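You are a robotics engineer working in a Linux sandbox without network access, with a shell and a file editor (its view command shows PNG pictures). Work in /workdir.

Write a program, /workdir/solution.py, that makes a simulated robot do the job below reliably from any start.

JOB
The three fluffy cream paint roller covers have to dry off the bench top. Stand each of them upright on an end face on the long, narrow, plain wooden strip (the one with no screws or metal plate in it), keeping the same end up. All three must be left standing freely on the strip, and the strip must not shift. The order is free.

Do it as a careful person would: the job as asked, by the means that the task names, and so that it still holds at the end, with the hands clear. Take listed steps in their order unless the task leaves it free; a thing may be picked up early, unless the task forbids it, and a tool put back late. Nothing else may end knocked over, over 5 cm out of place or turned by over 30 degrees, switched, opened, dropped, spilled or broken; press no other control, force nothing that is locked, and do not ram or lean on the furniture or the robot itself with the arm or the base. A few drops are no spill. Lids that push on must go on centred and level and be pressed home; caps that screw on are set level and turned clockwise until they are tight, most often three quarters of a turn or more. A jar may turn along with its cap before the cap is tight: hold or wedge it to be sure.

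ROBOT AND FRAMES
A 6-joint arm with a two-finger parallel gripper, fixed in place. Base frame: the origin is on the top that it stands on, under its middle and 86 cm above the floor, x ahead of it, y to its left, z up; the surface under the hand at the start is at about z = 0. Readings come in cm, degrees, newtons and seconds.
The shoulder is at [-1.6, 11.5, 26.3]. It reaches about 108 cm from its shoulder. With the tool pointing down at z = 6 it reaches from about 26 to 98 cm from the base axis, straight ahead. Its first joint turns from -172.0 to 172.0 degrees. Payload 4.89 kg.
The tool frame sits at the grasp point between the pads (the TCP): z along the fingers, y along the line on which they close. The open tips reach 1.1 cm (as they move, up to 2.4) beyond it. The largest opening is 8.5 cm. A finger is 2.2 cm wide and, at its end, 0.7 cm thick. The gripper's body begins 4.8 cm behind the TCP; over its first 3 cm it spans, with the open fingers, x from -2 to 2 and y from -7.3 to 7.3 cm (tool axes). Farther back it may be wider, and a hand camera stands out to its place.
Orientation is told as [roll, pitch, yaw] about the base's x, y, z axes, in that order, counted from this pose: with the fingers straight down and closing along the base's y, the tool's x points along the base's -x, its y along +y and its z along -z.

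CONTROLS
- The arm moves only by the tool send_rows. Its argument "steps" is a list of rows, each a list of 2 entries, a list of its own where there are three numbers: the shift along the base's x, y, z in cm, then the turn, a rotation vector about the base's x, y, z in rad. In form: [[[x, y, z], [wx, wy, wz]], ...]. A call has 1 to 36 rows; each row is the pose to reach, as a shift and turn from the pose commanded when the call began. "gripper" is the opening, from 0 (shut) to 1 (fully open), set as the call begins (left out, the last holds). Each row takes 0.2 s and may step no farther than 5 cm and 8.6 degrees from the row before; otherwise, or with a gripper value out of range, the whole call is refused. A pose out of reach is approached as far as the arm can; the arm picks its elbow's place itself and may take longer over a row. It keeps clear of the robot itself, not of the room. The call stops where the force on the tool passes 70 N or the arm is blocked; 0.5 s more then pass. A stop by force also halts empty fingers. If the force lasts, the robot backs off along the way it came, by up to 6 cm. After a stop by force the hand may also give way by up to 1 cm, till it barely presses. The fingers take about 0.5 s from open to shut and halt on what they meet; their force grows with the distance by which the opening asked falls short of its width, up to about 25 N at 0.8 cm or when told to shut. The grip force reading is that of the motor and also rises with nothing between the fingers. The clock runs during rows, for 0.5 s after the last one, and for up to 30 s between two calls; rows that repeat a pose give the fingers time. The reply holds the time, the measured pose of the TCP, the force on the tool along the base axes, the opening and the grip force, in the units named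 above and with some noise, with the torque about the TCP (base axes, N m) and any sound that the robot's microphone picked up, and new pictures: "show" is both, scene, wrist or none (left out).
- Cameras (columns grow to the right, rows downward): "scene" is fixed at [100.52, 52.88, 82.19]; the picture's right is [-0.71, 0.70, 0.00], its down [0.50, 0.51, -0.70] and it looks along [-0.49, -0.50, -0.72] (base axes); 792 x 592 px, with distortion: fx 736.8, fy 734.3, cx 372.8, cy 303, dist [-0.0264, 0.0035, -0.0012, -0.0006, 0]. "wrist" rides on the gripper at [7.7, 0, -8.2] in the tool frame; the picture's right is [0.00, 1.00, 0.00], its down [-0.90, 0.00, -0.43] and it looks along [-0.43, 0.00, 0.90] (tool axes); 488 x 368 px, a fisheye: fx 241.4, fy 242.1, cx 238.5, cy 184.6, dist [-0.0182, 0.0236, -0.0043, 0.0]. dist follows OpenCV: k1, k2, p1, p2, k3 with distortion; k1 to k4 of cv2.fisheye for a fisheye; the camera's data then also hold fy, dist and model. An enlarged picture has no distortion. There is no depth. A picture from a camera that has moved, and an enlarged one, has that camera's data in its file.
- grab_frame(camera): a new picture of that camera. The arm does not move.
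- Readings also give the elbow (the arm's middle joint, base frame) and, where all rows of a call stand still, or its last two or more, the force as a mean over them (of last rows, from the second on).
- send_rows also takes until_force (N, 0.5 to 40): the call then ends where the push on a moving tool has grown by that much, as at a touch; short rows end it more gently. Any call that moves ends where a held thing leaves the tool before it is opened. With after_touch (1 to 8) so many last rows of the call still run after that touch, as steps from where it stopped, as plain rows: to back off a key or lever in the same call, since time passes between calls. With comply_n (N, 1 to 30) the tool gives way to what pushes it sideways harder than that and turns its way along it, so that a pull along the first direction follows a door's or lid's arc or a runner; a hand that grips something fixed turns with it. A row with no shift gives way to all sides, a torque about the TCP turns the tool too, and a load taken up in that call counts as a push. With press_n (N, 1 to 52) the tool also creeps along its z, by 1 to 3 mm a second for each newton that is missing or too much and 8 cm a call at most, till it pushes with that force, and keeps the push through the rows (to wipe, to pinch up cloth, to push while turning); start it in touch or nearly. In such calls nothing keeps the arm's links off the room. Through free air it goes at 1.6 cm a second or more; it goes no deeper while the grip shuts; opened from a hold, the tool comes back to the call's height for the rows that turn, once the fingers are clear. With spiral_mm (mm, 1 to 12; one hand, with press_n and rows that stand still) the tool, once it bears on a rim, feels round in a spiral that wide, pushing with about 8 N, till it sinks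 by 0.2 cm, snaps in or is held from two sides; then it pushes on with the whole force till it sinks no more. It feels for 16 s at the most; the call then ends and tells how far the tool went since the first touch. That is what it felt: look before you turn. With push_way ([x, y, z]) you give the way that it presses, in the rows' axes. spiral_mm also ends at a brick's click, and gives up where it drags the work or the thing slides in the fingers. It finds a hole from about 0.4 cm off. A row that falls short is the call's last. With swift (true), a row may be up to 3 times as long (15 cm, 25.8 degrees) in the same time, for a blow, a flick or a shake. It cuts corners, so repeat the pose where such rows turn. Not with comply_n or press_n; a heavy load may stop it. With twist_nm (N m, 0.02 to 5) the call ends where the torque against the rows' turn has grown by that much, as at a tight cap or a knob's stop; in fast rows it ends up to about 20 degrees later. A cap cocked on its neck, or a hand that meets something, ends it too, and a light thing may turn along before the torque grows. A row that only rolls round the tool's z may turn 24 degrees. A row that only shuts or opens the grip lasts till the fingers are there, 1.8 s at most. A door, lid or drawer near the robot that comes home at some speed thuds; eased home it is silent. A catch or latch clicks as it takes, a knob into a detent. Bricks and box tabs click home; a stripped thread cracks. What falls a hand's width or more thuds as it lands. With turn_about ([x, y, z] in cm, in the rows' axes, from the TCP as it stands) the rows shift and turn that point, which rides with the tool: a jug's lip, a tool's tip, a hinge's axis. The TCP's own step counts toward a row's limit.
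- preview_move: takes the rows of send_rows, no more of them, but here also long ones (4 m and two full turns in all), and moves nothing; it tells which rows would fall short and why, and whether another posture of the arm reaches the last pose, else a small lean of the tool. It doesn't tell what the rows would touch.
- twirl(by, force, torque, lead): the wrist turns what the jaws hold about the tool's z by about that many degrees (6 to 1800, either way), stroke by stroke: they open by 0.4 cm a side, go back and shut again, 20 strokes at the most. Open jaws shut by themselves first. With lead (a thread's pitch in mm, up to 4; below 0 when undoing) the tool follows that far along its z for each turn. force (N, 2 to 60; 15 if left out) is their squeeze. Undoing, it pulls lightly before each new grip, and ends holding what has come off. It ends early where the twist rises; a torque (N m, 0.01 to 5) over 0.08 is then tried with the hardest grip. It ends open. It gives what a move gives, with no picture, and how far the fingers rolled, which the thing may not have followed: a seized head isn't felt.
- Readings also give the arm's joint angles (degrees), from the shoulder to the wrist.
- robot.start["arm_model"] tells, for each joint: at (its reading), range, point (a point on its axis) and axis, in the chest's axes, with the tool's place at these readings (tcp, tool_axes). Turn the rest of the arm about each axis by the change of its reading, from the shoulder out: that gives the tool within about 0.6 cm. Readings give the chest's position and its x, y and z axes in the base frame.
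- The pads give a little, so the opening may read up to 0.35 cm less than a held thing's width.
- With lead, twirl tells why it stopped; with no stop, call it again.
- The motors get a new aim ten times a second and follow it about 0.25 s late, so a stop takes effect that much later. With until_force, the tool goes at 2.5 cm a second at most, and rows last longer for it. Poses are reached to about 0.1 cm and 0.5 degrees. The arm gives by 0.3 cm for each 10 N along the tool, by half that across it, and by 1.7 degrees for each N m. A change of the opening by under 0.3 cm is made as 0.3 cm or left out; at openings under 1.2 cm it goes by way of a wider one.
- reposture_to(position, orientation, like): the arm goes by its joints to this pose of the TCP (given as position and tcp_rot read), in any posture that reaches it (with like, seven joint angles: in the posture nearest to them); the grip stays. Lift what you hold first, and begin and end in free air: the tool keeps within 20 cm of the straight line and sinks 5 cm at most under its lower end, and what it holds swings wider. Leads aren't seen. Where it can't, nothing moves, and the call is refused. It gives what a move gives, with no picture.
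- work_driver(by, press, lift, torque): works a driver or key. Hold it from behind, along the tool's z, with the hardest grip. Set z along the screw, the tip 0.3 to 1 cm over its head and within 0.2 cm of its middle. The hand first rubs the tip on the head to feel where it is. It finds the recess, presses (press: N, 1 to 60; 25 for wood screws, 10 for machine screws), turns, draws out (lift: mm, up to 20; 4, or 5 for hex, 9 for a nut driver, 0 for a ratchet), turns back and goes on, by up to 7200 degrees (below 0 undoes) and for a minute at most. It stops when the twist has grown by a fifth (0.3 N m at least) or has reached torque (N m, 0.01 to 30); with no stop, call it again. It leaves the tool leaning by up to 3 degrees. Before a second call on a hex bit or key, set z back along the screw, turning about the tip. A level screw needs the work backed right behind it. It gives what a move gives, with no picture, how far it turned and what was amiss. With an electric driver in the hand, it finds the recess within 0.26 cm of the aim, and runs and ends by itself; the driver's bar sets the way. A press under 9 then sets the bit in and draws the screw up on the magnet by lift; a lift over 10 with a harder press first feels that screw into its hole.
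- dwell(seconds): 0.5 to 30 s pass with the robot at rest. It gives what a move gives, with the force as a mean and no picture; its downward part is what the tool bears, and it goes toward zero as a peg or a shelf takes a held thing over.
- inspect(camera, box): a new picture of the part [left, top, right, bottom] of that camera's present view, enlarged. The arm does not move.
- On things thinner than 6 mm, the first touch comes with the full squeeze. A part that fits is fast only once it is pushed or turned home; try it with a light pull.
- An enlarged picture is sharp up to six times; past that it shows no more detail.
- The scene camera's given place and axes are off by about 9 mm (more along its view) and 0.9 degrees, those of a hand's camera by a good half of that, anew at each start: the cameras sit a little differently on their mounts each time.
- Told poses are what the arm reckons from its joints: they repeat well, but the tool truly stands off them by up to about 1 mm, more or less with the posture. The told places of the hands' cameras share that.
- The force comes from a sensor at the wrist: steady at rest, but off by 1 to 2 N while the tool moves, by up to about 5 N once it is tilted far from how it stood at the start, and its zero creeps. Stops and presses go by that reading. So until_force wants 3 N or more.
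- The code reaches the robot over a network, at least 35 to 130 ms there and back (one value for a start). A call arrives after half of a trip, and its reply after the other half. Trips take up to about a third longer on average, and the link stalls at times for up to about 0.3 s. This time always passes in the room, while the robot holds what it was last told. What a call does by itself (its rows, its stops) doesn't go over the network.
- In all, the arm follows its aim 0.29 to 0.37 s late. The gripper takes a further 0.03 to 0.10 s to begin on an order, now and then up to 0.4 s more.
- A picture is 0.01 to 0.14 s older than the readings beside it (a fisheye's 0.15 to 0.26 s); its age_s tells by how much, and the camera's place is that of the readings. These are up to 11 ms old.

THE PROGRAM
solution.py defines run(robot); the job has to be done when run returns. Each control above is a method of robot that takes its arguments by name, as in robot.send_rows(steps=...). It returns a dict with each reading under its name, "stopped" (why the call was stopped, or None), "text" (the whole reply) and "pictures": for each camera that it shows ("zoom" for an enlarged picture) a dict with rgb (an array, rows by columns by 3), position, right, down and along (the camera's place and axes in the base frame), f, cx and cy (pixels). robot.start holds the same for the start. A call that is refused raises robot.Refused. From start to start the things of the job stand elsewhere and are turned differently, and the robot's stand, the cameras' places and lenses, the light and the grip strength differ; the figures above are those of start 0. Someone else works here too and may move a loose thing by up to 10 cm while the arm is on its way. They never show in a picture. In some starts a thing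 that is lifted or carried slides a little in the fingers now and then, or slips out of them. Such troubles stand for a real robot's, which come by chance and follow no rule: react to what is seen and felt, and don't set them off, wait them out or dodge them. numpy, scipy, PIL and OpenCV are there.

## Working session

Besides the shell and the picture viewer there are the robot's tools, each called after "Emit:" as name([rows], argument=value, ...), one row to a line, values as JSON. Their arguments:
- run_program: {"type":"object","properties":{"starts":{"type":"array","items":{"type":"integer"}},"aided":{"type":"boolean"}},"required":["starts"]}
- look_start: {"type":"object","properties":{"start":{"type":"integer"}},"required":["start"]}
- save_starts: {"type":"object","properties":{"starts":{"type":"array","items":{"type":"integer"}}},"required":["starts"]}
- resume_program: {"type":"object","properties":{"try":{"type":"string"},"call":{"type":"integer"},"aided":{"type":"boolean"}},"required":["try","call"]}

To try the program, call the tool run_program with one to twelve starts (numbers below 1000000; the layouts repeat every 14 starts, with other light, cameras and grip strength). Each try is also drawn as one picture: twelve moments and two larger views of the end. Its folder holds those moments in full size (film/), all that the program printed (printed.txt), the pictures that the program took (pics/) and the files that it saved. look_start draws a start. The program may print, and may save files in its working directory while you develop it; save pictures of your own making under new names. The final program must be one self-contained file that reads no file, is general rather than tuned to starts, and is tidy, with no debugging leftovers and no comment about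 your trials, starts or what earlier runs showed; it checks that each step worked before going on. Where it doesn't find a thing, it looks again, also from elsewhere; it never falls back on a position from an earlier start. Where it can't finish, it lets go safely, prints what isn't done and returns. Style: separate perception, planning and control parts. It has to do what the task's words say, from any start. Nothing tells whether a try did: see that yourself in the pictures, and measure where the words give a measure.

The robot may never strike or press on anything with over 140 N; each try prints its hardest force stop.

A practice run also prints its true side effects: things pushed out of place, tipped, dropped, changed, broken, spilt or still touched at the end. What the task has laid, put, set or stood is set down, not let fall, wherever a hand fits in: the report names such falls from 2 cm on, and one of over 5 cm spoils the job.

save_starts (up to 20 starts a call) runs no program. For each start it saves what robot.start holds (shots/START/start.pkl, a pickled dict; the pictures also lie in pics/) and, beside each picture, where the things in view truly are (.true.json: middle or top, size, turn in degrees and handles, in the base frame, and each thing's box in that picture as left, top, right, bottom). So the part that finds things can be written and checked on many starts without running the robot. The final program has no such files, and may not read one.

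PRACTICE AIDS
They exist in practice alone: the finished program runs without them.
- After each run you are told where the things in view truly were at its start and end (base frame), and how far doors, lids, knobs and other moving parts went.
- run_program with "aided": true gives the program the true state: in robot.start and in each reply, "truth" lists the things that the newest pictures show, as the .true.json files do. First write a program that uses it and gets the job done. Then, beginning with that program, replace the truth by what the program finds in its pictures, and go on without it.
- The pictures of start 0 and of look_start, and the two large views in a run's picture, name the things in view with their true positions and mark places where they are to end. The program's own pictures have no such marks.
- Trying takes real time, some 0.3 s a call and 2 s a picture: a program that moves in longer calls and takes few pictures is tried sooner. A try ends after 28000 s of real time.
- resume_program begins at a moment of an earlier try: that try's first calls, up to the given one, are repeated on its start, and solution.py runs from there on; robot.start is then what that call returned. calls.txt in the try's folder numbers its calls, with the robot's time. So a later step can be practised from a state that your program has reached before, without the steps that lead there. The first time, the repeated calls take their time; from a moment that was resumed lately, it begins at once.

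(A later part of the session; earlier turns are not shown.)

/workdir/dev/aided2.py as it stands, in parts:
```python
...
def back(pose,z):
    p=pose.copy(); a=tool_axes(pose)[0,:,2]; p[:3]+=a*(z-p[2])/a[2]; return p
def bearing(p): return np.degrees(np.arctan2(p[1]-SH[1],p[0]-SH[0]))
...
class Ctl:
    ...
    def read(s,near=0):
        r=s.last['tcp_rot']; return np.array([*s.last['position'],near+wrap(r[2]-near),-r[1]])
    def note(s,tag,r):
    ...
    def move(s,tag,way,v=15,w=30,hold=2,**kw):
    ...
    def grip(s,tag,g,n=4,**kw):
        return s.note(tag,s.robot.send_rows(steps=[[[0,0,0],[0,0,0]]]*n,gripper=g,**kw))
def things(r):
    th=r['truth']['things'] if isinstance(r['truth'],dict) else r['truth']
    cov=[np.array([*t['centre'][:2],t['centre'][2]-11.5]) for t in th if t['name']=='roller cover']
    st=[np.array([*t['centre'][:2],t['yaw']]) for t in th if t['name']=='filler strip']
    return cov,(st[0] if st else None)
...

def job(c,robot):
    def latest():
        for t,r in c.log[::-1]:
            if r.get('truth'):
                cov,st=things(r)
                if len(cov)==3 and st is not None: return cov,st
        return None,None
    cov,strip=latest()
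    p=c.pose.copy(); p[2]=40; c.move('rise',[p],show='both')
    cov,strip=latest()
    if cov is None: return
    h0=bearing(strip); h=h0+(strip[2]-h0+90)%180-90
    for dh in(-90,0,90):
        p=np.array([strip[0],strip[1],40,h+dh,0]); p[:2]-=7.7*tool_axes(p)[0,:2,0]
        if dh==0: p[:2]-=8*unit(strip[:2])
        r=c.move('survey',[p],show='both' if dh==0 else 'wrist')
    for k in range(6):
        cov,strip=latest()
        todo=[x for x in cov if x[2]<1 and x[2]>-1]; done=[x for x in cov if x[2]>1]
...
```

Emit:
run_program(starts=[1,2,3,4,5,7,9,10,11,12,13,20], aided=true)

```text
start 1: the program ran to its end; ended at 102 s after 37 calls; force stops 0; side effects: none; picture: runs/004_start1/film.png
truly, at the start (base frame, cm): roller cover middle [44.1, -7.8, 11.5], turned -12.0 degrees; filler strip middle [56.1, 4.8, 1.0], turned 175.0 degrees; roller cover middle [66.7, -6.4, 11.5], turned 177.0 degrees; roller cover middle [99.9, 3.9, 11.5], turned -93.0 degrees
truly, at the end (base frame, cm): roller cover middle [48.0, 5.4, 13.5], turned -6.0 degrees; filler strip middle [56.1, 4.8, 1.0], turned 175.0 degrees; roller cover middle [64.1, 4.2, 13.5], turned 178.0 degrees; roller cover middle [77.8, 2.8, 13.5], turned -102.0 degrees; wall cleat first screw middle [47.0, 22.3, 5.4], slid to 0.0 (shut 0.0, open 1.6); wall cleat second screw middle [56.0, 22.3, 5.4], slid to 0.0 (shut 0.0, open 1.6); wall cleat third screw middle [65.0, 22.3, 5.4], slid to 0.0 (shut 0.0, open 1.6); old blocking second screw middle [32.0, 20.3, 3.9], slid to 1.65 (shut 0.0, open 1.6); wall cleat middle [56.0, 22.3, 1.9], turned 0.0 degrees
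truly, parts that move: wall cleat second screw slides from 0 (shut) to 16 (open) mm: 0 at the start, 0 to 0 on the way, 0 at the end; wall cleat first screw slides from 0 (shut) to 16 (open) mm: 0 at the start, 0 to 0 on the way, 0 at the end; wall cleat third screw slides from 0 (shut) to 16 (open) mm: 0 at the start, 0 to 0 on the way, 0 at the end; old blocking second screw slides from 0 (shut) to 16 (open) mm: 16.5 at the start, 16.5 to 16.5 on the way, 16.5 at the end; old blocking first screw slides from 0 (shut) to 16 (open) mm: 16.5 at the start, 16.5 to 16.5 on the way, 16.5 at the end

start 2: the program ran to its end; ended at 89 s after 29 calls; force stops 0; side effects: none; picture: runs/004_start2/film.png
truly, at the start (base frame, cm): roller cover middle [50.3, -6.9, 11.5], turned -23.0 degrees; filler strip middle [57.8, 9.2, 1.0], turned 2.0 degrees; roller cover middle [76.7, -7.3, 11.5], turned -169.0 degrees; roller cover middle [92.2, -8.2, 11.5], turned 45.0 degrees
truly, at the end (base frame, cm): roller cover middle [49.6, 9.1, 13.5], turned -12.0 degrees; filler strip middle [57.8, 9.2, 1.0], turned 2.0 degrees; roller cover middle [72.8, 9.7, 13.5], turned -162.0 degrees; roller cover middle [79.7, 10.1, 13.5], turned 53.0 degrees; wall cleat first screw middle [46.8, 27.0, 5.4], slid to 0.0 (shut 0.0, open 1.6); wall cleat second screw middle [55.8, 27.0, 5.4], slid to 0.0 (shut 0.0, open 1.6); wall cleat third screw middle [64.8, 27.0, 5.4], slid to 0.0 (shut 0.0, open 1.6); wall cleat middle [55.8, 27.0, 1.9], turned 0.0 degrees; old blocking second screw middle [31.8, 25.0, 3.9], slid to 1.65 (shut 0.0, open 1.6)
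truly, parts that move: wall cleat second screw slides from 0 (shut) to 16 (open) mm: 0 at the start, 0 to 0 on the way, 0 at the end; wall cleat third screw slides from 0 (shut) to 16 (open) mm: 0 at the start, 0 to 0 on the way, 0 at the end; wall cleat first screw slides from 0 (shut) to 16 (open) mm: 0 at the start, 0 to 0 on the way, 0 at the end; laser level switch turns from -25 (shut) to 25 (open) degrees: -25 at the start, -25 to -25 on the way, -25 at the end; old blocking second screw slides from 0 (shut) to 16 (open) mm: 16.5 at the start, 16.5 to 16.5 on the way, 16.5 at the end; old blocking first screw slides from 0 (shut) to 16 (open) mm: 16.5 at the start, 16.5 to 16.5 on the way, 16.5 at the end

start 3: the program ran to its end; ended at 93 s after 29 calls; force stops 0; side effects: none; picture: runs/004_start3/film.png
truly, at the start (base frame, cm): roller cover middle [104.5, -8.4, 11.5], turned -13.0 degrees; filler strip middle [65.4, -10.0, 1.0], turned 180.0 degrees; roller cover middle [50.3, 6.9, 11.5], turned 173.0 degrees; roller cover middle [31.8, 6.7, 11.5], turned 26.0 degrees; screw gun direction switch middle [45.6, -55.1, 17.6], slid to -0.4 (shut -0.4, open 0.4); screw gun middle [45.9, -55.3, 14.7], turned -100.0 degrees; screw gun trigger middle [45.5, -58.0, 16.1], slid to -0.0 (shut 0.0, open 0.8); screw gun chuck middle [44.3, -64.5, 20.8], turned to 0.0 degrees (shut 0.0, open 360.0); moisture meter measure button middle [29.0, -45.3, 3.4], slid to -0.0 (shut 0.0, open 0.4); drawer front middle [42.4, -25.0, 1.0], turned 180.0 degrees; moisture meter middle [29.0, -47.0, 1.3], turned -180.0 degrees; laser measure measure button middle [19.0, -45.5, 3.6], slid to -0.0 (shut 0.0, open 0.4); screw gun battery middle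 [46.0, -55.0, 2.8], turned -100.0 degrees; wall cleat third screw middle [60.4, -27.0, 5.4], slid to 0.0 (shut 0.0, open 1.6); pilot drill direction switch middle [63.6, -57.1, 17.6], slid to -0.4 (shut -0.4, open 0.4); pilot drill middle [63.9, -57.3, 14.7], turned -105.0 degrees
truly, at the end (base frame, cm): roller cover middle [87.4, -9.9, 13.5], turned -9.0 degrees; filler strip middle [65.4, -10.0, 1.0], turned 180.0 degrees; roller cover middle [43.4, -9.9, 13.5], turned 165.0 degrees; roller cover middle [73.3, -10.1, 13.5], turned -5.0 degrees; wall cleat second screw middle [69.4, -27.0, 5.4], slid to 0.0 (shut 0.0, open 1.6); wall cleat first screw middle [78.4, -27.0, 5.4], slid to 0.0 (shut 0.0, open 1.6); wall cleat third screw middle [60.4, -27.0, 5.4], slid to 0.0 (shut 0.0, open 1.6); wall cleat middle [69.4, -27.0, 1.9], turned 180.0 degrees
truly, parts that move: screw gun direction switch slides from -4 (shut) to 4 (open) mm: -4 at the start, -4 to -4 on the way, -4 at the end; screw gun trigger slides from 0 (shut) to 8 (open) mm: -0 at the start, -0 to -0 on the way, -0 at the end; screw gun chuck turns from 0 (shut) to 360 (open) degrees: 0 at the start, 0 to 0 on the way, 0 at the end; moisture meter measure button slides from 0 (shut) to 4 (open) mm: -0 at the start, -0 to -0 on the way, -0 at the end; laser measure measure button slides from 0 (shut) to 4 (open) mm: -0 at the start, -0 to -0 on the way, -0 at the end; wall cleat third screw slides from 0 (shut) to 16 (open) mm: 0 at the start, 0 to 0 on the way, 0 at the end; pilot drill direction switch slides from -4 (shut) to 4 (open) mm: -4 at the start, -4 to -4 on the way, -4 at the end; pilot drill chuck turns from 0 (shut) to 360 (open) degrees: 0 at the start, 0 to 0 on the way,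 0 at the end

start 4: the program ran to its end; ended at 89 s after 29 calls; force stops 0; side effects: none; picture: runs/004_start4/film.png
truly, at the start (base frame, cm): roller cover middle [37.0, -8.8, 11.5], turned 89.0 degrees; filler strip middle [52.0, 10.0, 1.0], turned 0.0 degrees; roller cover middle [56.8, -2.1, 11.5], turned -76.0 degrees; roller cover middle [76.5, -8.6, 11.5], turned 82.0 degrees; wall cleat third screw middle [57.0, 27.0, 5.4], slid to 0.0 (shut 0.0, open 1.6); wall cleat second screw middle [48.0, 27.0, 5.4], slid to 0.0 (shut 0.0, open 1.6); drawer front middle [75.0, 25.0, 1.0], turned 0.0 degrees; wall cleat middle [48.0, 27.0, 1.9], turned 0.0 degrees; wall cleat first screw middle [39.0, 27.0, 5.4], slid to 0.0 (shut 0.0, open 1.6)
truly, at the end (base frame, cm): roller cover middle [36.9, 10.0, 13.5], turned 105.0 degrees; filler strip middle [52.0, 10.0, 1.0], turned 0.0 degrees; roller cover middle [59.9, 10.1, 13.5], turned -73.0 degrees; roller cover middle [74.0, 10.0, 13.5], turned 85.0 degrees; wall cleat first screw middle [39.0, 27.0, 5.4], slid to 0.0 (shut 0.0, open 1.6); wall cleat second screw middle [48.0, 27.0, 5.4], slid to 0.0 (shut 0.0, open 1.6); old blocking second screw middle [24.0, 25.0, 3.9], slid to 1.65 (shut 0.0, open 1.6); wall cleat middle [48.0, 27.0, 1.9], turned 0.0 degrees; wall cleat third screw middle [57.0, 27.0, 5.4], slid to 0.0 (shut 0.0, open 1.6); old blocking middle [19.0, 25.0, 1.9], turned 0.0 degrees
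truly, parts that move: wall cleat third screw slides from 0 (shut) to 16 (open) mm: 0 at the start, 0 to 0 on the way, 0 at the end; wall cleat second screw slides from 0 (shut) to 16 (open) mm: 0 at the start, 0 to 0 on the way, 0 at the end; wall cleat first screw slides from 0 (shut) to 16 (open) mm: 0 at the start, 0 to 0 on the way, 0 at the end; old blocking second screw slides from 0 (shut) to 16 (open) mm: 16.5 at the start, 16.5 to 16.5 on the way, 16.5 at the end; old blocking first screw slides from 0 (shut) to 16 (open) mm: 16.5 at the start, 16.5 to 16.5 on the way, 16.5 at the end

start 5: the program ran to its end; ended at 111 s after 39 calls; force stops 0; side effects: none; picture: runs/004_start5/film.png
truly, at the start (base frame, cm): roller cover middle [107.5, -0.9, 11.5], turned 80.0 degrees; filler strip middle [61.1, -8.7, 1.0], turned -178.0 degrees; roller cover middle [82.9, 3.4, 11.5], turned 93.0 degrees; roller cover middle [39.1, 3.8, 11.5], turned -14.0 degrees
truly, at the end (base frame, cm): roller cover middle [83.3, -8.0, 13.5], turned 68.0 degrees; filler strip middle [61.1, -8.7, 1.0], turned -178.0 degrees; roller cover middle [53.1, -9.2, 13.5], turned 154.0 degrees; roller cover middle [39.1, -9.3, 13.5], turned -17.0 degrees
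truly, parts that move: wall cleat third screw slides from 0 (shut) to 16 (open) mm: 0 at the start, 0 to 0 on the way, 0 at the end; wall cleat second screw slides from 0 (shut) to 16 (open) mm: 0 at the start, 0 to 0 on the way, 0 at the end; wall cleat first screw slides from 0 (shut) to 16 (open) mm: 0 at the start, 0 to 0 on the way, 0 at the end; old blocking second screw slides from 0 (shut) to 16 (open) mm: 16.5 at the start, 16.5 to 16.5 on the way, 16.5 at the end; old blocking first screw slides from 0 (shut) to 16 (open) mm: 16.5 at the start, 16.5 to 16.5 on the way, 16.5 at the end; moisture meter measure button slides from 0 (shut) to 4 (open) mm: -0 at the start, -0 to -0 on the way, -0 at the end

start 7: the program ran to its end; ended at 91 s after 29 calls; force stops 0; side effects: none; picture: runs/004_start7/film.png
truly, at the start (base frame, cm): roller cover middle [64.4, -4.6, 11.5], turned -33.0 degrees; filler strip middle [60.0, 5.9, 1.0], turned 0.0 degrees; roller cover middle [54.1, -4.6, 11.5], turned -144.0 degrees; roller cover middle [108.5, -5.8, 11.5], turned -73.0 degrees; wall cleat second screw middle [56.0, 22.9, 5.4], slid to 0.0 (shut 0.0, open 1.6); wall cleat third screw middle [65.0, 22.9, 5.4], slid to 0.0 (shut 0.0, open 1.6); wall cleat first screw middle [47.0, 22.9, 5.4], slid to 0.0 (shut 0.0, open 1.6)
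truly, at the end (base frame, cm): roller cover middle [67.9, 5.9, 13.5], turned -28.0 degrees; filler strip middle [60.0, 5.9, 1.0], turned 0.0 degrees; roller cover middle [51.8, 6.0, 13.5], turned -138.0 degrees; roller cover middle [82.0, 6.0, 13.5], turned -70.0 degrees; wall cleat second screw middle [56.0, 22.9, 5.4], slid to 0.0 (shut 0.0, open 1.6); wall cleat first screw middle [47.0, 22.9, 5.4], slid to 0.0 (shut 0.0, open 1.6); wall cleat third screw middle [65.0, 22.9, 5.4], slid to 0.0 (shut 0.0, open 1.6); wall cleat middle [56.0, 22.9, 1.9], turned 0.0 degrees; old blocking second screw middle [32.0, 20.9, 3.9], slid to 1.65 (shut 0.0, open 1.6)
truly, parts that move: wall cleat second screw slides from 0 (shut) to 16 (open) mm: 0 at the start, 0 to 0 on the way, 0 at the end; wall cleat third screw slides from 0 (shut) to 16 (open) mm: 0 at the start, 0 to 0 on the way, 0 at the end; wall cleat first screw slides from 0 (shut) to 16 (open) mm: 0 at the start, 0 to 0 on the way, 0 at the end; laser level switch turns from -25 (shut) to 25 (open) degrees: -25 at the start, -25 to -25 on the way, -25 at the end; old blocking second screw slides from 0 (shut) to 16 (open) mm: 16.5 at the start, 16.5 to 16.5 on the way, 16.5 at the end; old blocking first screw slides from 0 (shut) to 16 (open) mm: 16.5 at the start, 16.5 to 16.5 on the way, 16.5 at the end

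start 9: the program ran to its end; ended at 93 s after 29 calls; force stops 0; side effects: none; picture: runs/004_start9/film.png
truly, at the start (base frame, cm): roller cover middle [110.1, 0.3, 11.5], turned -67.0 degrees; filler strip middle [80.0, -13.1, 1.0], turned 180.0 degrees; roller cover middle [79.8, 6.1, 11.5], turned 58.0 degrees; roller cover middle [37.0, 10.0, 11.5], turned -106.0 degrees
truly, at the end (base frame, cm): roller cover middle [101.9, -13.2, 13.5], turned -81.0 degrees; filler strip middle [80.0, -13.1, 1.0], turned 180.0 degrees; roller cover middle [80.1, -13.1, 13.5], turned 53.0 degrees; roller cover middle [57.9, -13.2, 13.5], turned -124.0 degrees; drawer front middle [57.0, -28.1, 1.0], turned 180.0 degrees; wall cleat third screw middle [75.0, -30.1, 5.4], slid to 0.0 (shut 0.0, open 1.6)
truly, parts that move: wall cleat second screw slides from 0 (shut) to 16 (open) mm: 0 at the start, 0 to 0 on the way, 0 at the end; wall cleat third screw slides from 0 (shut) to 16 (open) mm: 0 at the start, 0 to 0 on the way, 0 at the end; wall cleat first screw slides from 0 (shut) to 16 (open) mm: 0 at the start, 0 to 0 on the way, 0 at the end; pilot drill direction switch slides from -4 (shut) to 4 (open) mm: -4 at the start, -4 to -4 on the way, -4 at the end; old blocking second screw slides from 0 (shut) to 16 (open) mm: 16.5 at the start, 16.5 to 16.5 on the way, 16.5 at the end; old blocking first screw slides from 0 (shut) to 16 (open) mm: 16.5 at the start, 16.5 to 16.5 on the way, 16.5 at the end; moisture meter measure button slides from 0 (shut) to 4 (open) mm: -0 at the start, -0 to -0 on the way, -0 at the end; screw gun direction switch slides from -4 (shut) to 4 (open) mm: -4 at the start, -4 to -4 on the way, -4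 at the end

start 10: the program ran to its end; ended at 87 s after 29 calls; force stops 0; side effects: none; picture: runs/004_start10/film.png
truly, at the start (base frame, cm): roller cover middle [92.2, -3.6, 11.5], turned 145.0 degrees; filler strip middle [56.3, -10.0, 1.0], turned 180.0 degrees; roller cover middle [52.1, -1.3, 11.5], turned 6.0 degrees; roller cover middle [37.0, 5.6, 11.5], turned -34.0 degrees
truly, at the end (base frame, cm): roller cover middle [78.2, -10.1, 13.5], turned 150.0 degrees; filler strip middle [56.3, -10.0, 1.0], turned -180.0 degrees; roller cover middle [48.3, -9.9, 13.5], turned 9.0 degrees; roller cover middle [34.3, -10.0, 13.5], turned -44.0 degrees; drawer front middle [33.3, -25.0, 1.0], turned 180.0 degrees; wall cleat third screw middle [51.3, -27.0, 5.4], slid to 0.0 (shut 0.0, open 1.6)
truly, parts that move: wall cleat second screw slides from 0 (shut) to 16 (open) mm: 0 at the start, 0 to 0 on the way, 0 at the end; wall cleat third screw slides from 0 (shut) to 16 (open) mm: 0 at the start, 0 to 0 on the way, 0 at the end; wall cleat first screw slides from 0 (shut) to 16 (open) mm: 0 at the start, 0 to 0 on the way, 0 at the end; old blocking first screw slides from 0 (shut) to 16 (open) mm: 16.5 at the start, 16.5 to 16.5 on the way, 16.5 at the end; old blocking second screw slides from 0 (shut) to 16 (open) mm: 16.5 at the start, 16.5 to 16.5 on the way, 16.5 at the end; moisture meter measure button slides from 0 (shut) to 4 (open) mm: -0 at the start, -0 to -0 on the way, -0 at the end

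start 11: the program ran to its end; ended at 93 s after 29 calls; force stops 0; side effects: none; picture: runs/004_start11/film.png
truly, at the start (base frame, cm): roller cover middle [18.7, -25.4, 11.5], turned -101.0 degrees; filler strip middle [49.4, -28.4, 1.0], turned -45.0 degrees; roller cover middle [46.4, -51.0, 11.5], turned -148.0 degrees; roller cover middle [64.0, -77.4, 11.5], turned 120.0 degrees; wall cleat second screw middle [58.6, -13.6, 5.4], slid to 0.0 (shut 0.0, open 1.6); wall cleat third screw middle [64.9, -19.9, 5.4], slid to 0.0 (shut 0.0, open 1.6); wall cleat first screw middle [52.2, -7.2, 5.4], slid to 0.0 (shut 0.0, open 1.6); wall cleat middle [58.6, -13.6, 1.9], turned -45.0 degrees; screw gun direction switch middle [81.0, -3.0, 17.6], slid to -0.4 (shut -0.4, open 0.4); screw gun middle [80.9, -2.6, 14.7], turned 35.0 degrees; old blocking second screw middle [40.2, 2.0, 3.9], slid to 1.65 (shut 0.0, open 1.6); pilot drill direction switch middle [69.7, 11.1, 17.6], slid to -0.4 (shut -0.4, open 0.4); pilot drill middle [69.6, 11.5, 14.7], turned 30.0 degrees; drawer front middle [76.2, -34.1, 1.0], turned -45.0 degrees; moisture meter measure button middle [85.7, -21.7, 3.4], slid to -0.0 (shut 0.0, open 0.4); old blocking middle [36.6, 5.5, 1.9], turned -45.0 degrees
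truly, at the end (base frame, cm): roller cover middle [33.8, -12.8, 13.5], turned -83.0 degrees; filler strip middle [49.4, -28.4, 1.0], turned -45.0 degrees; roller cover middle [59.9, -39.1, 13.5], turned -143.0 degrees; roller cover middle [65.1, -43.9, 13.5], turned 127.0 degrees; old blocking second screw middle [40.2, 2.0, 3.9], slid to 1.65 (shut 0.0, open 1.6); old blocking first screw middle [33.1, 9.1, 3.9], slid to 1.65 (shut 0.0, open 1.6); old blocking middle [36.6, 5.5, 1.9], turned -45.0 degrees; wall cleat second screw middle [58.6, -13.6, 5.4], slid to 0.0 (shut 0.0, open 1.6)
truly, parts that move: wall cleat second screw slides from 0 (shut) to 16 (open) mm: 0 at the start, 0 to 0 on the way, 0 at the end; wall cleat third screw slides from 0 (shut) to 16 (open) mm: 0 at the start, 0 to 0 on the way, 0 at the end; wall cleat first screw slides from 0 (shut) to 16 (open) mm: 0 at the start, 0 to 0 on the way, 0 at the end; screw gun direction switch slides from -4 (shut) to 4 (open) mm: -4 at the start, -4 to -4 on the way, -4 at the end; old blocking second screw slides from 0 (shut) to 16 (open) mm: 16.5 at the start, 16.5 to 16.5 on the way, 16.5 at the end; pilot drill direction switch slides from -4 (shut) to 4 (open) mm: -4 at the start, -4 to -4 on the way, -4 at the end; moisture meter measure button slides from 0 (shut) to 4 (open) mm: -0 at the start, -0 to -0 on the way, -0 at the end; laser level switch turns from -25 (shut) to 25 (open) degrees: -25 at the start, -25 to -25 on the way, -25 at the end

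start 12: the program ran to its end; ended at 92 s after 30 calls; force stops 0; side effects: roller cover sl3 tipped; picture: runs/004_start12/film.png
truly, at the start (base frame, cm): roller cover middle [110.4, -0.1, 11.5], turned -32.0 degrees; filler strip middle [71.9, -9.8, 1.0], turned 179.0 degrees; roller cover middle [84.7, 5.9, 11.5], turned -67.0 degrees; roller cover middle [30.9, 10.1, 11.5], turned 112.0 degrees
truly, at the end (base frame, cm): roller cover middle [94.2, -10.1, 13.5], turned -47.0 degrees; filler strip middle [71.9, -9.9, 1.0], turned 179.0 degrees; roller cover middle [79.8, -10.0, 13.5], turned -69.0 degrees; roller cover middle [54.1, -11.3, 5.0], turned 23.0 degrees; wall cleat third screw middle [61.5, -27.0, 5.4], slid to 0.0 (shut 0.0, open 1.6); drawer front middle [43.5, -25.0, 1.0], turned 180.0 degrees; wall cleat second screw middle [70.5, -27.0, 5.4], slid to 0.0 (shut 0.0, open 1.6)
truly, parts that move: wall cleat second screw slides from 0 (shut) to 16 (open) mm: 0 at the start, 0 to 0 on the way, 0 at the end; wall cleat first screw slides from 0 (shut) to 16 (open) mm: 0 at the start, 0 to 0 on the way, 0 at the end; wall cleat third screw slides from 0 (shut) to 16 (open) mm: 0 at the start, 0 to 0 on the way, 0 at the end; old blocking second screw slides from 0 (shut) to 16 (open) mm: 16.5 at the start, 16.5 to 16.5 on the way, 16.5 at the end; old blocking first screw slides from 0 (shut) to 16 (open) mm: 16.5 at the start, 16.5 to 16.5 on the way, 16.5 at the end

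start 13: the program ran to its end; ended at 91 s after 29 calls; force stops 0; side effects: none; picture: runs/004_start13/film.png
truly, at the start (base frame, cm): roller cover middle [60.0, -5.6, 11.5], turned 43.0 degrees; filler strip middle [64.5, 10.0, 1.0], turned 0.0 degrees; roller cover middle [50.9, -1.2, 11.5], turned -78.0 degrees; roller cover middle [80.2, -9.2, 11.5], turned 157.0 degrees; wall cleat first screw middle [51.5, 27.0, 5.4], slid to 0.0 (shut 0.0, open 1.6); old blocking second screw middle [36.5, 25.0, 3.9], slid to 1.65 (shut 0.0, open 1.6); wall cleat second screw middle [60.5, 27.0, 5.4], slid to 0.0 (shut 0.0, open 1.6); wall cleat middle [60.5, 27.0, 1.9], turned 0.0 degrees; old blocking middle [31.5, 25.0, 1.9], turned 0.0 degrees; old blocking first screw middle [26.5, 25.0, 3.9], slid to 1.65 (shut 0.0, open 1.6); wall cleat third screw middle [69.5, 27.0, 5.4], slid to 0.0 (shut 0.0, open 1.6)
truly, at the end (base frame, cm): roller cover middle [64.5, 10.0, 13.5], turned 48.0 degrees; filler strip middle [64.5, 10.0, 1.0], turned 0.0 degrees; roller cover middle [49.5, 10.1, 13.5], turned -77.0 degrees; roller cover middle [79.6, 9.9, 13.5], turned 164.0 degrees; wall cleat first screw middle [51.5, 27.0, 5.4], slid to 0.0 (shut 0.0, open 1.6); wall cleat middle [60.5, 27.0, 1.9], turned 0.0 degrees; wall cleat third screw middle [69.5, 27.0, 5.4], slid to 0.0 (shut 0.0, open 1.6); old blocking middle [31.5, 25.0, 1.9], turned 0.0 degrees
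truly, parts that move: wall cleat first screw slides from 0 (shut) to 16 (open) mm: 0 at the start, 0 to 0 on the way, 0 at the end; old blocking second screw slides from 0 (shut) to 16 (open) mm: 16.5 at the start, 16.5 to 16.5 on the way, 16.5 at the end; wall cleat second screw slides from 0 (shut) to 16 (open) mm: 0 at the start, 0 to 0 on the way, 0 at the end; old blocking first screw slides from 0 (shut) to 16 (open) mm: 16.5 at the start, 16.5 to 16.5 on the way, 16.5 at the end; wall cleat third screw slides from 0 (shut) to 16 (open) mm: 0 at the start, 0 to 0 on the way, 0 at the end; screw gun direction switch slides from -4 (shut) to 4 (open) mm: -4 at the start, -4 to -4 on the way, -4 at the end; moisture meter measure button slides from 0 (shut) to 4 (open) mm: -0 at the start, -0 to -0 on the way, -0 at the end

start 20: the program ran to its end; ended at 89 s after 29 calls; force stops 0; side effects: none; picture: runs/004_start20/film.png
truly, at the start (base frame, cm): roller cover middle [71.0, -73.7, 11.5], turned 123.0 degrees; filler strip middle [39.6, -53.7, 1.0], turned 135.0 degrees; roller cover middle [61.9, -51.8, 11.5], turned 49.0 degrees; roller cover middle [41.1, -41.4, 11.5], turned -13.0 degrees
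truly, at the end (base frame, cm): roller cover middle [55.2, -69.3, 13.5], turned 126.0 degrees; filler strip middle [39.6, -53.7, 1.0], turned 135.0 degrees; roller cover middle [45.5, -59.4, 13.5], turned 47.0 degrees; roller cover middle [34.2, -47.6, 13.5], turned -8.0 degrees; wall cleat second screw middle [30.4, -68.6, 5.4], slid to 0.0 (shut 0.0, open 1.6); wall cleat middle [30.4, -68.6, 1.9], turned 135.0 degrees; drawer front middle [12.7, -48.1, 1.0], turned 135.0 degrees
truly, parts that move: wall cleat second screw slides from 0 (shut) to 16 (open) mm: 0 at the start, 0 to 0 on the way, 0 at the end; wall cleat third screw slides from 0 (shut) to 16 (open) mm: 0 at the start, 0 to 0 on the way, 0 at the end; wall cleat first screw slides from 0 (shut) to 16 (open) mm: 0 at the start, 0 to 0 on the way, 0 at the end; screw gun direction switch slides from -4 (shut) to 4 (open) mm: -4 at the start, -4 to -4 on the way, -4 at the end; old blocking second screw slides from 0 (shut) to 16 (open) mm: 16.5 at the start, 16.5 to 16.5 on the way, 16.5 at the end; old blocking first screw slides from 0 (shut) to 16 (open) mm: 16.5 at the start, 16.5 to 16.5 on the way, 16.5 at the end; moisture meter measure button slides from 0 (shut) to 4 (open) mm: -0 at the start, -0 to -0 on the way, -0 at the end
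```

```bash
cd /workdir; cat > dev/tr.py <<'E'
import pickle,sys,numpy as np
def show(d,a=0,b=999):
    L=pickle.load(open(d+'/log.pkl','rb'))
    for i,(t,r) in list(enumerate(L))[a:b]:
        tr=[(*t_['centre'],t_['tilt']) for t_ in (r.get('truth') or []) if t_['name']=='roller cover']
        extra=[l for l in r['text'].split('\n') if 'sound' in l or 'hear' in l or 'microphone' in l]
        print(i,t,r.get('t'),r.get('position'),'op',r.get('opening'),r.get('gripper_force'),(r.get('stopped') or '')[:70],extra or '',str(tr).replace(' ',''))
if __name__=='__main__': show(sys.argv[1],*map(int,sys.argv[2:]))
E
python3 dev/tr.py runs/004_start12 22; echo; python3 dev/tr.py runs/004_start1 5 20; echo;  grep -c -E "LOST|MOVED" runs/004*/trace.txt; grep -h TEXT runs/004_start12/trace.txt | tail -1 | cut -c380-
```

```text
22 down 74.0 [30.91, 10.09, 19.87] op 8.53 0.1   [(94.2,-10.1,13.5,0),(79.8,-10.0,13.5,0),(30.9,10.1,11.5,0)]
23 close 75.9 [30.94, 10.06, 19.9] op 4.51 12.1 stopped in row 4: the held thing left the tool; the commanded pose is   [(94.2,-10.1,13.5,0),(79.8,-10.0,13.5,0),(30.9,10.1,11.5,0)]
24 lift 78.5 [30.9, 10.06, 24.25] op 3.99 4.8   [(94.2,-10.1,13.5,0),(79.8,-10.0,13.5,0),(30.9,10.0,15.6,0)]
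25 carry 82.4 [49.88, -9.38, 24.34] op 3.84 0.3 stopped in row 18: the held thing left the tool; the commanded pose is  []
26 dwell 85.0 [49.88, -9.38, 24.35] op 4.16 0.2   []
27 scene None None op None None   []
28 open 86.8 [49.88, -9.38, 24.34] op 8.53 0.1   []
29 retreat 89.6 [49.86, -9.38, 32.03] op 8.53 0.0   []
30 rise 91.8 [49.88, -9.39, 39.97] op 8.53 0.0   [(94.2,-10.1,13.5,0),(79.8,-10.0,13.5,0),(54.1,-11.3,5.0,90)]

5 hover 21.3 [97.11, 3.75, 30.03] op 8.53 0.0   []
6 down 24.4 [99.99, 3.94, 19.78] op 8.53 0.0   []
7 close 26.1 [99.94, 3.94, 20.15] op 4.28 5.3   []
8 lift 28.6 [99.92, 3.91, 23.89] op 4.25 4.7   []
9 carry 32.4 [78.0, 2.85, 24.33] op 4.25 4.4   [(44.1,-7.8,11.5,0),(66.7,-6.4,11.5,0),(77.9,2.9,15.7,1)]
10 set 35.3 [78.03, 2.89, 22.12] op 4.25 4.8 stopped in row 11: the force on the tool changed by as much as was ask  []
11 open 37.0 [78.03, 2.89, 22.12] op 8.5 0.1   []
12 retreat 40.1 [75.38, 3.15, 31.94] op 8.5 0.1   [(44.1,-7.8,11.5,0),(66.7,-6.4,11.5,0),(77.8,2.9,13.5,0)]
13 hover 43.0 [66.71, -6.43, 30.07] op 8.5 0.1   [(44.1,-7.8,11.5,0),(66.7,-6.4,11.5,0),(77.8,2.9,13.5,0)]
14 down 46.2 [66.72, -6.43, 19.79] op 8.5 0.1   [(44.1,-7.8,11.5,0),(66.7,-6.4,11.5,0),(77.8,2.9,13.5,0)]
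15 close 48.8 [66.73, -6.41, 19.9] op 4.18 5.6 stopped in row 4: the held thing left the tool; the commanded pose is   [(44.1,-7.8,11.5,0),(66.7,-6.5,11.5,0),(77.8,2.9,13.5,0)]
16 lift 51.3 [66.69, -6.39, 24.24] op 4.18 5.0   [(44.1,-7.8,11.5,0),(66.7,-6.3,15.9,1),(77.8,2.9,13.5,0)]
17 carry 54.0 [64.05, 4.07, 24.25] op 4.18 4.3   [(44.1,-7.8,11.5,0),(64.0,4.1,15.9,0),(77.8,2.9,13.5,0)]
18 set 57.0 [64.13, 4.12, 21.88] op 4.18 4.8 stopped in row 12: the force on the tool changed by as much as was ask  [(44.1,-7.8,11.5,0),(64.1,4.1,13.5,0),(77.8,2.8,13.5,0)]
19 open 58.7 [64.13, 4.11, 21.88] op 8.53 0.0   [(44.1,-7.8,11.5,0),(64.1,4.2,13.5,0),(77.8,2.8,13.5,0)]

runs/004_start1/trace.txt:1
runs/004_start10/trace.txt:0
runs/004_start11/trace.txt:0
runs/004_start12/trace.txt:1
runs/004_start13/trace.txt:0
runs/004_start2/trace.txt:0
runs/004_start20/trace.txt:0
runs/004_start3/trace.txt:0
runs/004_start4/trace.txt:0
runs/004_start5/trace.txt:2
runs/004_start7/trace.txt:0
runs/004_start9/trace.txt:0
sition: [-0.0, 0.02, 26.3] | chest axes: [[1.0, 0.0, 0.0], [0.0, 1.0, 0.0], [0.0, 0.0, 1.0]] | stopped in row 18: the held thing left the tool; the commanded pose is now the measured one
```

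```bash
cd /workdir; grep -n -E "LOST|MOVED" runs/004*/trace.txt; python3 - <<'E'
import pickle,glob
for d in sorted(glob.glob('/workdir/runs/004*')):
    L=pickle.load(open(d+'/log.pkl','rb'))
    print(d[-7:],[(t,r['position'][2]) for t,r in L if t in('set',)],[(t,r['t'],r['stopped'][:50]) for t,r in L if r.get('stopped') and t!='set'], [r['gripper_force'] for t,r in L if t=='lift'])
E
```

```text
runs/004_start1/trace.txt:47:LOST
runs/004_start12/trace.txt:54:LOST
runs/004_start5/trace.txt:53:LOST
runs/004_start5/trace.txt:71:MOVED
_start1 [('set', 22.12), ('set', 21.88), ('set', 22.09)] [('close', 48.8, 'stopped in row 4: the held thing left the tool; th'), ('lift', 72.2, 'stopped in row 8: the held thing left the tool; th')] [4.7, 5.0, 4.7, 4.5]
start10 [('set', 22.19), ('set', 21.82), ('set', 22.02)] [] [5.2, 4.4, 5.6]
start11 [('set', 22.12), ('set', 21.98), ('set', 22.0)] [] [3.4, 3.8, 4.1]
start12 [('set', 21.83), ('set', 21.83)] [('close', 75.9, 'stopped in row 4: the held thing left the tool; th'), ('carry', 82.4, 'stopped in row 18: the held thing left the tool; t')] [4.1, 4.0, 4.8]
start13 [('set', 22.03), ('set', 21.97), ('set', 21.78)] [] [3.5, 3.2, 3.4]
_start2 [('set', 22.15), ('set', 22.13), ('set', 22.08)] [] [4.7, 5.2, 5.4]
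start20 [('set', 22.15), ('set', 22.22), ('set', 21.85)] [('close', 73.4, 'stopped in row 4: the held thing left the tool; th')] [3.9, 4.6, 3.8]
_start3 [('set', 22.01), ('set', 22.01), ('set', 21.95)] [] [3.0, 3.7, 4.4]
_start4 [('set', 22.21), ('set', 21.97), ('set', 21.97)] [] [3.2, 3.2, 3.5]
_start5 [('set', 22.08), ('set', 22.04), ('set', 21.99)] [('carry', 78.5, 'stopped in row 6: the held thing left the tool; th')] [4.6, 3.6, 3.5, 3.8]
_start7 [('set', 22.09), ('set', 22.06), ('set', 22.05)] [] [4.1, 4.5, 5.2]
_start9 [('set', 22.07), ('set', 22.07), ('set', 22.17)] [] [4.2, 4.5, 4.7]
```

```bash
cd /workdir; python3 dev/tr.py runs/004_start1 21 31; echo; python3 dev/tr.py runs/004_start5 21 34; sed -n 45,52p runs/004_start12/trace.txt | cut -c1-600 | grep -v '^   *\[' ; cat runs/004_start12/calls.txt | tail -9 | cut -c1-200; ls runs/004_start12/film
```

```text
21 hover 65.5 [44.12, -7.79, 29.96] op 8.53 0.1   [(44.1,-7.8,11.5,0),(64.1,4.2,13.5,0),(77.8,2.8,13.5,0)]
22 down 68.6 [44.12, -7.78, 19.84] op 8.53 0.0   [(44.1,-7.8,11.5,0),(64.1,4.2,13.5,0),(77.8,2.8,13.5,0)]
23 close 70.4 [44.16, -7.8, 20.11] op 4.21 6.0   [(44.1,-7.8,11.5,0),(64.1,4.2,13.5,0),(77.8,2.8,13.5,0)]
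24 lift 72.2 [44.08, -7.78, 24.0] op 4.28 4.7 stopped in row 8: the held thing left the tool; the commanded pose is   [(44.0,-7.8,13.5,0),(64.1,4.2,13.5,0),(77.8,2.8,13.5,0)]
25 dwell 74.8 [44.09, -7.79, 23.99] op 4.25 4.5   [(44.0,-7.8,13.5,0),(64.1,4.2,13.5,0),(77.8,2.8,13.5,0)]
26 scene None None op None None   [(44.0,-7.8,13.5,0),(64.1,4.2,13.5,0),(77.8,2.8,13.5,0)]
27 open 76.8 [44.09, -7.79, 23.99] op 8.5 0.1   [(44.0,-7.8,11.5,0),(64.1,4.2,13.5,0),(77.8,2.8,13.5,0)]
28 retreat 79.6 [44.01, -7.73, 32.02] op 8.5 0.0   [(44.0,-7.8,11.5,0),(64.1,4.2,13.5,0),(77.8,2.8,13.5,0)]
29 hover 81.7 [43.98, -7.85, 29.98] op 8.5 0.1   [(44.0,-7.8,11.5,0),(64.1,4.2,13.5,0),(77.8,2.8,13.5,0)]
30 down 84.8 [44.03, -7.78, 19.85] op 8.5 0.1   [(44.0,-7.8,11.5,0),(64.1,4.2,13.5,0),(77.8,2.8,13.5,0)]

21 hover 68.6 [39.1, 3.79, 30.05] op 8.51 0.1   [(83.3,-8.0,13.5,0),(53.1,-9.2,13.5,0),(39.1,3.8,11.5,0)]
22 down 71.7 [39.1, 3.82, 19.79] op 8.51 0.1   [(83.3,-8.0,13.5,0),(53.1,-9.2,13.5,0),(39.1,3.8,11.5,0)]
23 close 74.2 [39.12, 3.81, 19.77] op 5.04 0.0   [(83.3,-8.0,13.5,0),(53.1,-9.2,13.5,0),(39.1,3.8,11.5,0)]
24 lift 76.8 [39.08, 3.82, 24.35] op 4.08 3.5   [(83.3,-8.0,13.5,0),(53.1,-9.2,13.5,0),(39.1,3.9,11.5,0)]
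25 carry 78.5 [39.1, -4.78, 24.31] op 4.08 4.2 stopped in row 6: the held thing left the tool; the commanded pose is   []
26 dwell 81.1 [39.11, -4.79, 24.31] op 4.08 3.8   []
27 scene None None op None None   []
28 open 83.2 [39.11, -4.79, 24.31] op 8.51 0.1   []
29 retreat 85.9 [39.1, -4.74, 31.99] op 8.51 0.0   [(83.3,-8.0,13.5,0),(53.1,-9.2,13.5,0),(39.0,-2.9,11.5,0)]
30 hover 88.1 [38.98, -2.9, 30.04] op 8.51 0.1   [(83.3,-8.0,13.5,0),(53.1,-9.2,13.5,0),(39.0,-2.9,11.5,0)]
31 down 91.3 [39.03, -2.93, 19.81] op 8.51 0.0   []
32 close 93.2 [39.04, -2.95, 20.03] op 4.19 4.2   []
33 lift 95.7 [38.95, -2.89, 24.05] op 4.19 3.8   []
down 74.0 [30.91, 10.09, 19.87] [0.3, 0.1, 22.0] F [-0.6, 0.2, 1.4] [-0.02, -0.11, -0.01] op 8.53 0.1 STOP None
close 75.9 [30.94, 10.06, 19.9] [0.4, 0.1, 22.0] F [1.0, -0.3, 2.3] [-0.01, 0.04, -0.03] op 4.51 12.1 STOP stopped in row 4: the held thing left the tool; the commanded pose is now the measured one
    TEXT t: 75.9 | position: [30.94, 10.06, 19.9] | tcp_rot: [0.4, 0.1, 22.0] | wrist_force: [1.0, -0.3, 2.3] | mean force: [-0.64, 0.15, 5.62] | ft_torque: [-0.01, 0.04, -0.03] | opening: 4.51 | gripper_force: 12.1 | joint angles: [-8.2, -29.3, 0.0, 148.7, 119.1, 89.7, -30.2] | elbow: [-14.51, 3.71, 63.4] | joints allow a turn about the tool's z of: [200.0, -140.0] | chest position: [-0.0, 0.02, 26.3] | chest axes: [[1.0, 0.0, 0.0], [0.0, 1.0, 0.0], [0.0, 0.0, 1.0]] | stopped in row 4: the held thing left the tool; the commanded pose is now the measured one
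lift 78.5 [30.9, 10.06, 24.25] [-0.1, 0.3, 22.0] F [-0.3, -0.2, 0.0] [0.04, -0.05, -0.02] op 3.99 4.8 STOP None
carry 82.4 [49.88, -9.38, 24.34] [0.0, -0.1, -0.8] F [-0.8, 0.1, 0.8] [-0.05, -0.11, 0.01] op 3.84 0.3 STOP stopped in row 18: the held thing left the tool; the commanded pose is now the measured one
22 74.0 s send_rows
23 75.9 s send_rows
24 78.5 s send_rows
25 82.4 s send_rows
26 85.0 s dwell
27 85.1 s grab_frame
28 86.8 s send_rows
29 89.6 s send_rows
30 91.8 s send_rows
00_0s.png
01_11s.png
02_25s.png
03_33s.png
04_46s.png
05_54s.png
06_57s.png
07_65s.png
08_74s.png
09_82s.png
10_90s.png
11_92s.png
```

View /workdir/runs/004_start12/film.png

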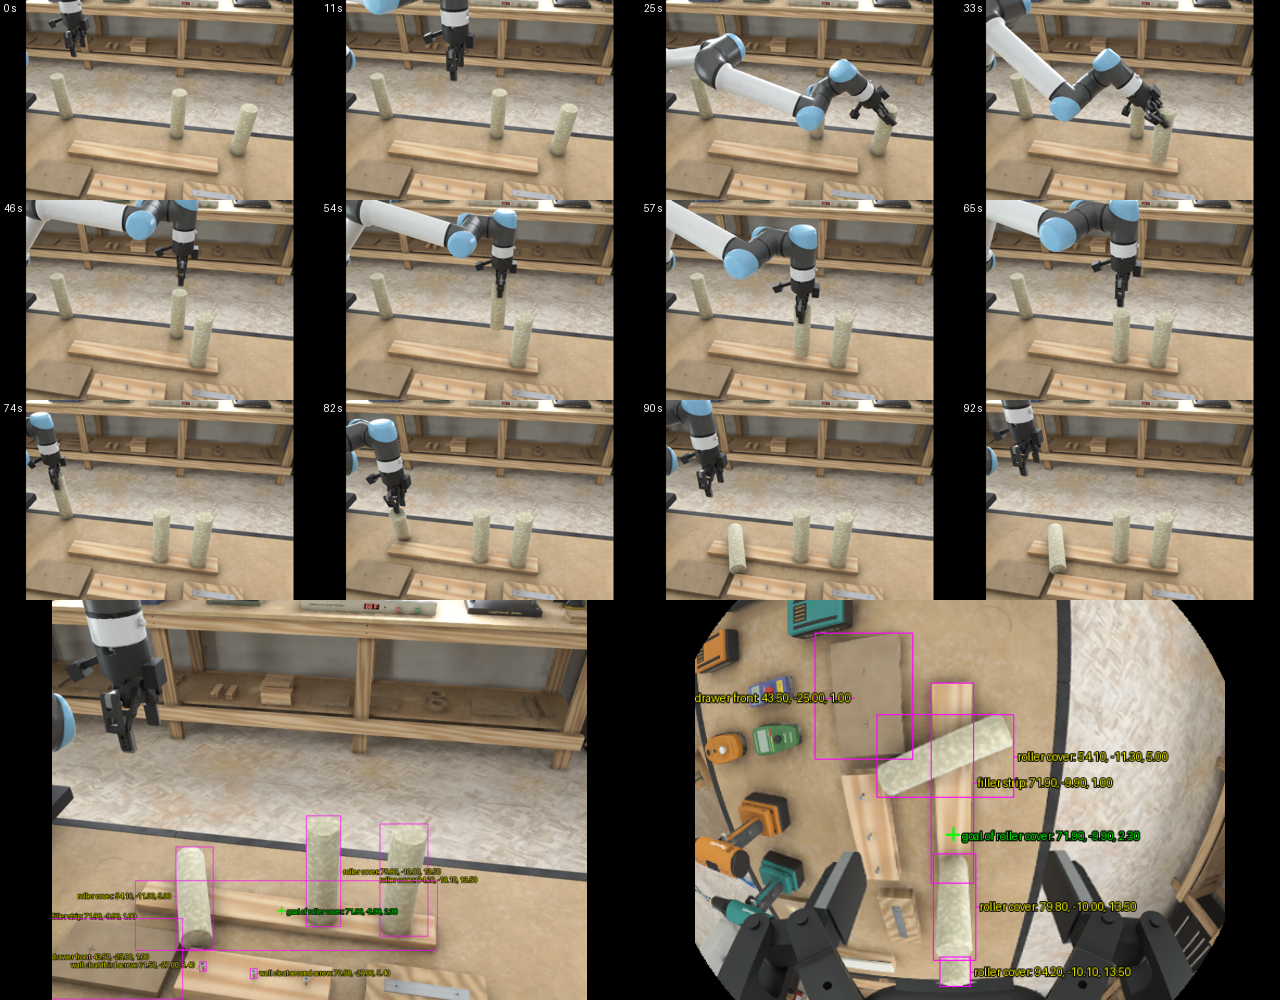

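```bash
cd /workdir; python3 - <<'E'
import pickle,numpy as np,cv2
rows=[]
for s,idx in ((1,(22,24,28)),(5,(22,24,25)),(12,(22,24,25))):
    L=pickle.load(open(f'/workdir/runs/004_start{s}/log.pkl','rb'))
    ims=[cv2.putText(L[i][1]['pictures']['wrist']['rgb'].copy(),f'{s} {L[i][0]}',(10,30),0,1,(255,0,0),2) for i in idx]
    ims.append(cv2.resize(L[25 if s!=1 else 24][1]['pictures']['scene']['rgb'],(492,368)))
    rows.append(np.hstack(ims))
cv2.imwrite('m_b.png',cv2.resize(np.vstack(rows)[...,::-1],None,fx=.8,fy=.8,interpolation=cv2.INTER_AREA))
import glob
for d in sorted(glob.glob('/workdir/runs/004*')):
    L=pickle.load(open(d+'/log.pkl','rb'))
    print(d[-7:],[(round(r['t']-L[i-1][1]['t'],1),r['opening'],r['gripper_force']) for i,(t,r) in enumerate(L) if t=='close'])
E
```

```text
_start1 [(1.7, 4.28, 5.3), (2.6, 4.18, 5.6), (1.8, 4.21, 6.0), (1.7, 4.25, 5.9)]
start10 [(1.8, 4.25, 5.4), (2.4, 4.28, 6.4), (2.0, 4.0, 6.6)]
start11 [(2.4, 4.32, 5.0), (2.4, 4.28, 4.5), (2.4, 4.24, 5.2)]
start12 [(2.4, 5.04, 0.0), (2.5, 4.16, 4.3), (1.9, 4.51, 12.1)]
start13 [(1.8, 4.26, 4.4), (2.6, 4.14, 4.1), (2.5, 4.26, 3.1)]
_start2 [(1.9, 4.26, 6.1), (2.4, 4.22, 6.0), (2.0, 4.22, 6.5)]
start20 [(2.1, 4.19, 5.5), (1.9, 4.16, 6.5), (2.2, 4.52, 16.6)]
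_start3 [(2.5, 4.2, 4.1), (1.8, 4.13, 4.8), (1.8, 4.17, 5.2)]
_start4 [(2.5, 4.19, 4.4), (1.8, 4.22, 4.3), (2.0, 4.19, 4.5)]
_start5 [(1.7, 3.97, 4.5), (1.7, 4.19, 4.3), (2.5, 5.04, 0.0), (1.9, 4.19, 4.2)]
_start7 [(2.6, 4.28, 3.4), (2.6, 4.28, 5.7), (2.6, 4.35, 5.9)]
_start9 [(2.5, 4.24, 4.8), (2.5, 4.24, 6.1), (2.3, 4.28, 6.1)]
```

View /workdir/m_b.png

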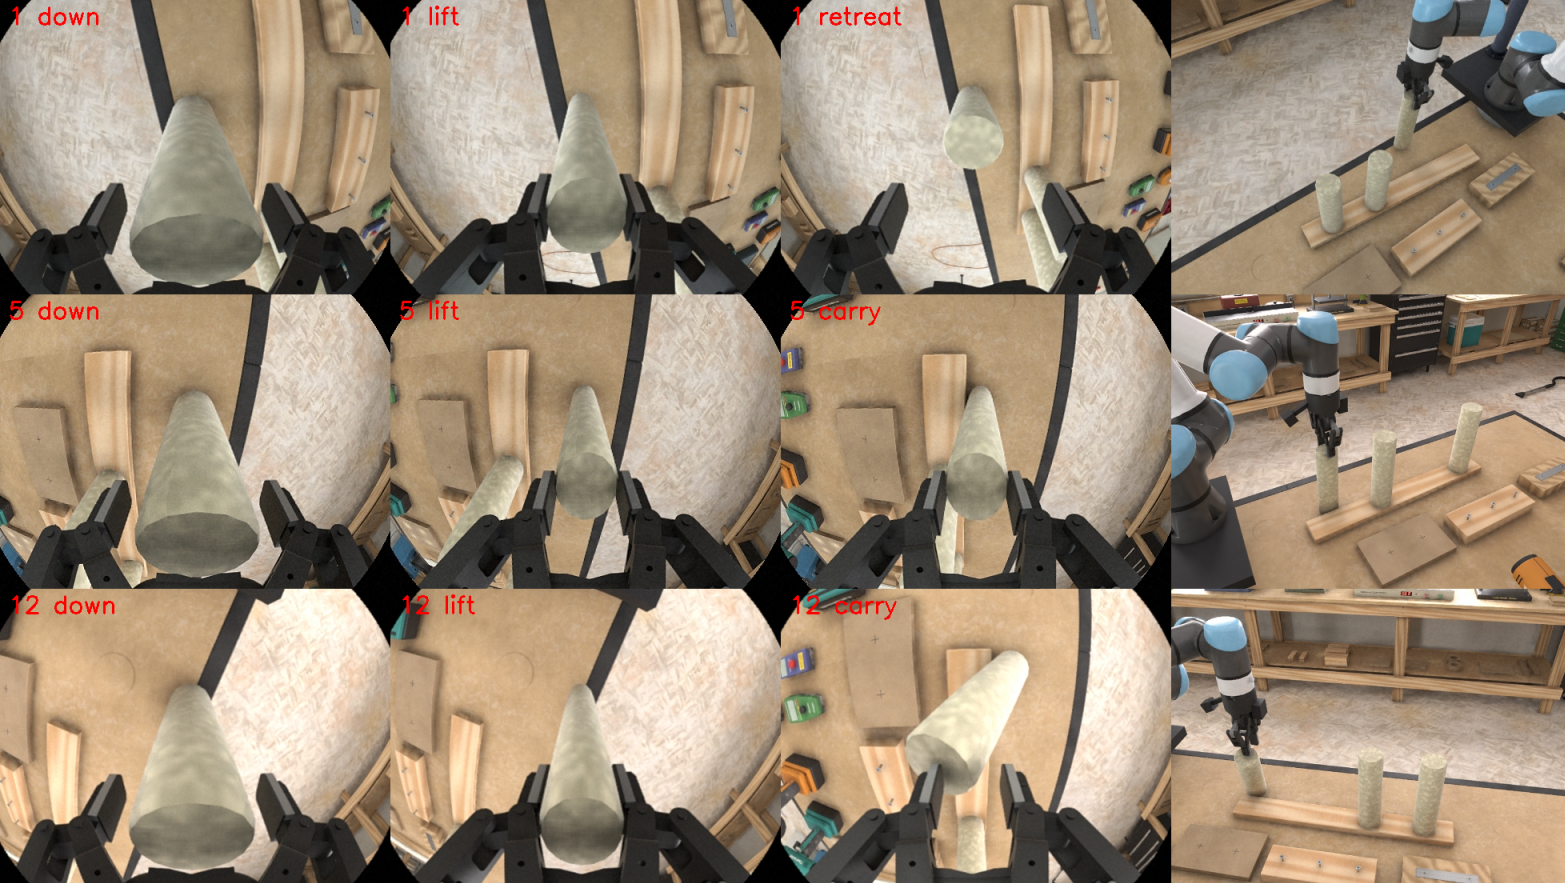

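```bash
cd /workdir/dev; python3 - <<'E'
s=open('aided2.py').read()
a=s.index('def job(')
s=s[:a]+'''
def job(c,robot):
    cov,strip=things(robot.start)
    p=c.pose.copy(); p[2]=34; c.move('rise',[p])
    cv=sorted(cov,key=lambda x:x[0])[0]
    g=np.array([cv[0],cv[1],19.8,bearing(cv),0]); c.move('hover',[back(g,34),back(g,30)]); c.move('down',[g],v=7)
    for o in (.48,.48,.48,.36,.36,.36,.25,.25,.25,0,0,0):
        c.grip('close%.2f'%o,o,n=1)
        for i in range(5): c.note('w',robot.dwell(seconds=.5))
        c.grip('open',1.0,n=2)
'''
open('../solution.py','w').write(s)
E
```

```text
(no output)
```

Emit:
run_program(starts=[12], aided=true)

```text
start 12: the program ran to its end; ended at 114 s after 87 calls; force stops 0; side effects: none; picture: runs/005_start12/film.png
truly, at the start (base frame, cm): roller cover middle [110.4, -0.1, 11.5], turned -32.0 degrees; filler strip middle [71.9, -9.8, 1.0], turned 179.0 degrees; roller cover middle [84.7, 5.9, 11.5], turned -67.0 degrees; roller cover middle [30.9, 10.1, 11.5], turned 112.0 degrees
truly, at the end (base frame, cm): roller cover middle [110.4, -0.1, 11.5], turned -32.0 degrees; filler strip middle [71.9, -9.8, 1.0], turned 179.0 degrees; roller cover middle [84.7, 5.9, 11.5], turned -67.0 degrees; roller cover middle [30.1, 9.7, 11.5], turned 110.0 degrees; drawer front middle [43.5, -25.0, 1.0], turned 180.0 degrees
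truly, parts that move: laser level switch turns from -25 (shut) to 25 (open) degrees: -25 at the start, -25 to -25 on the way, -25 at the end
```

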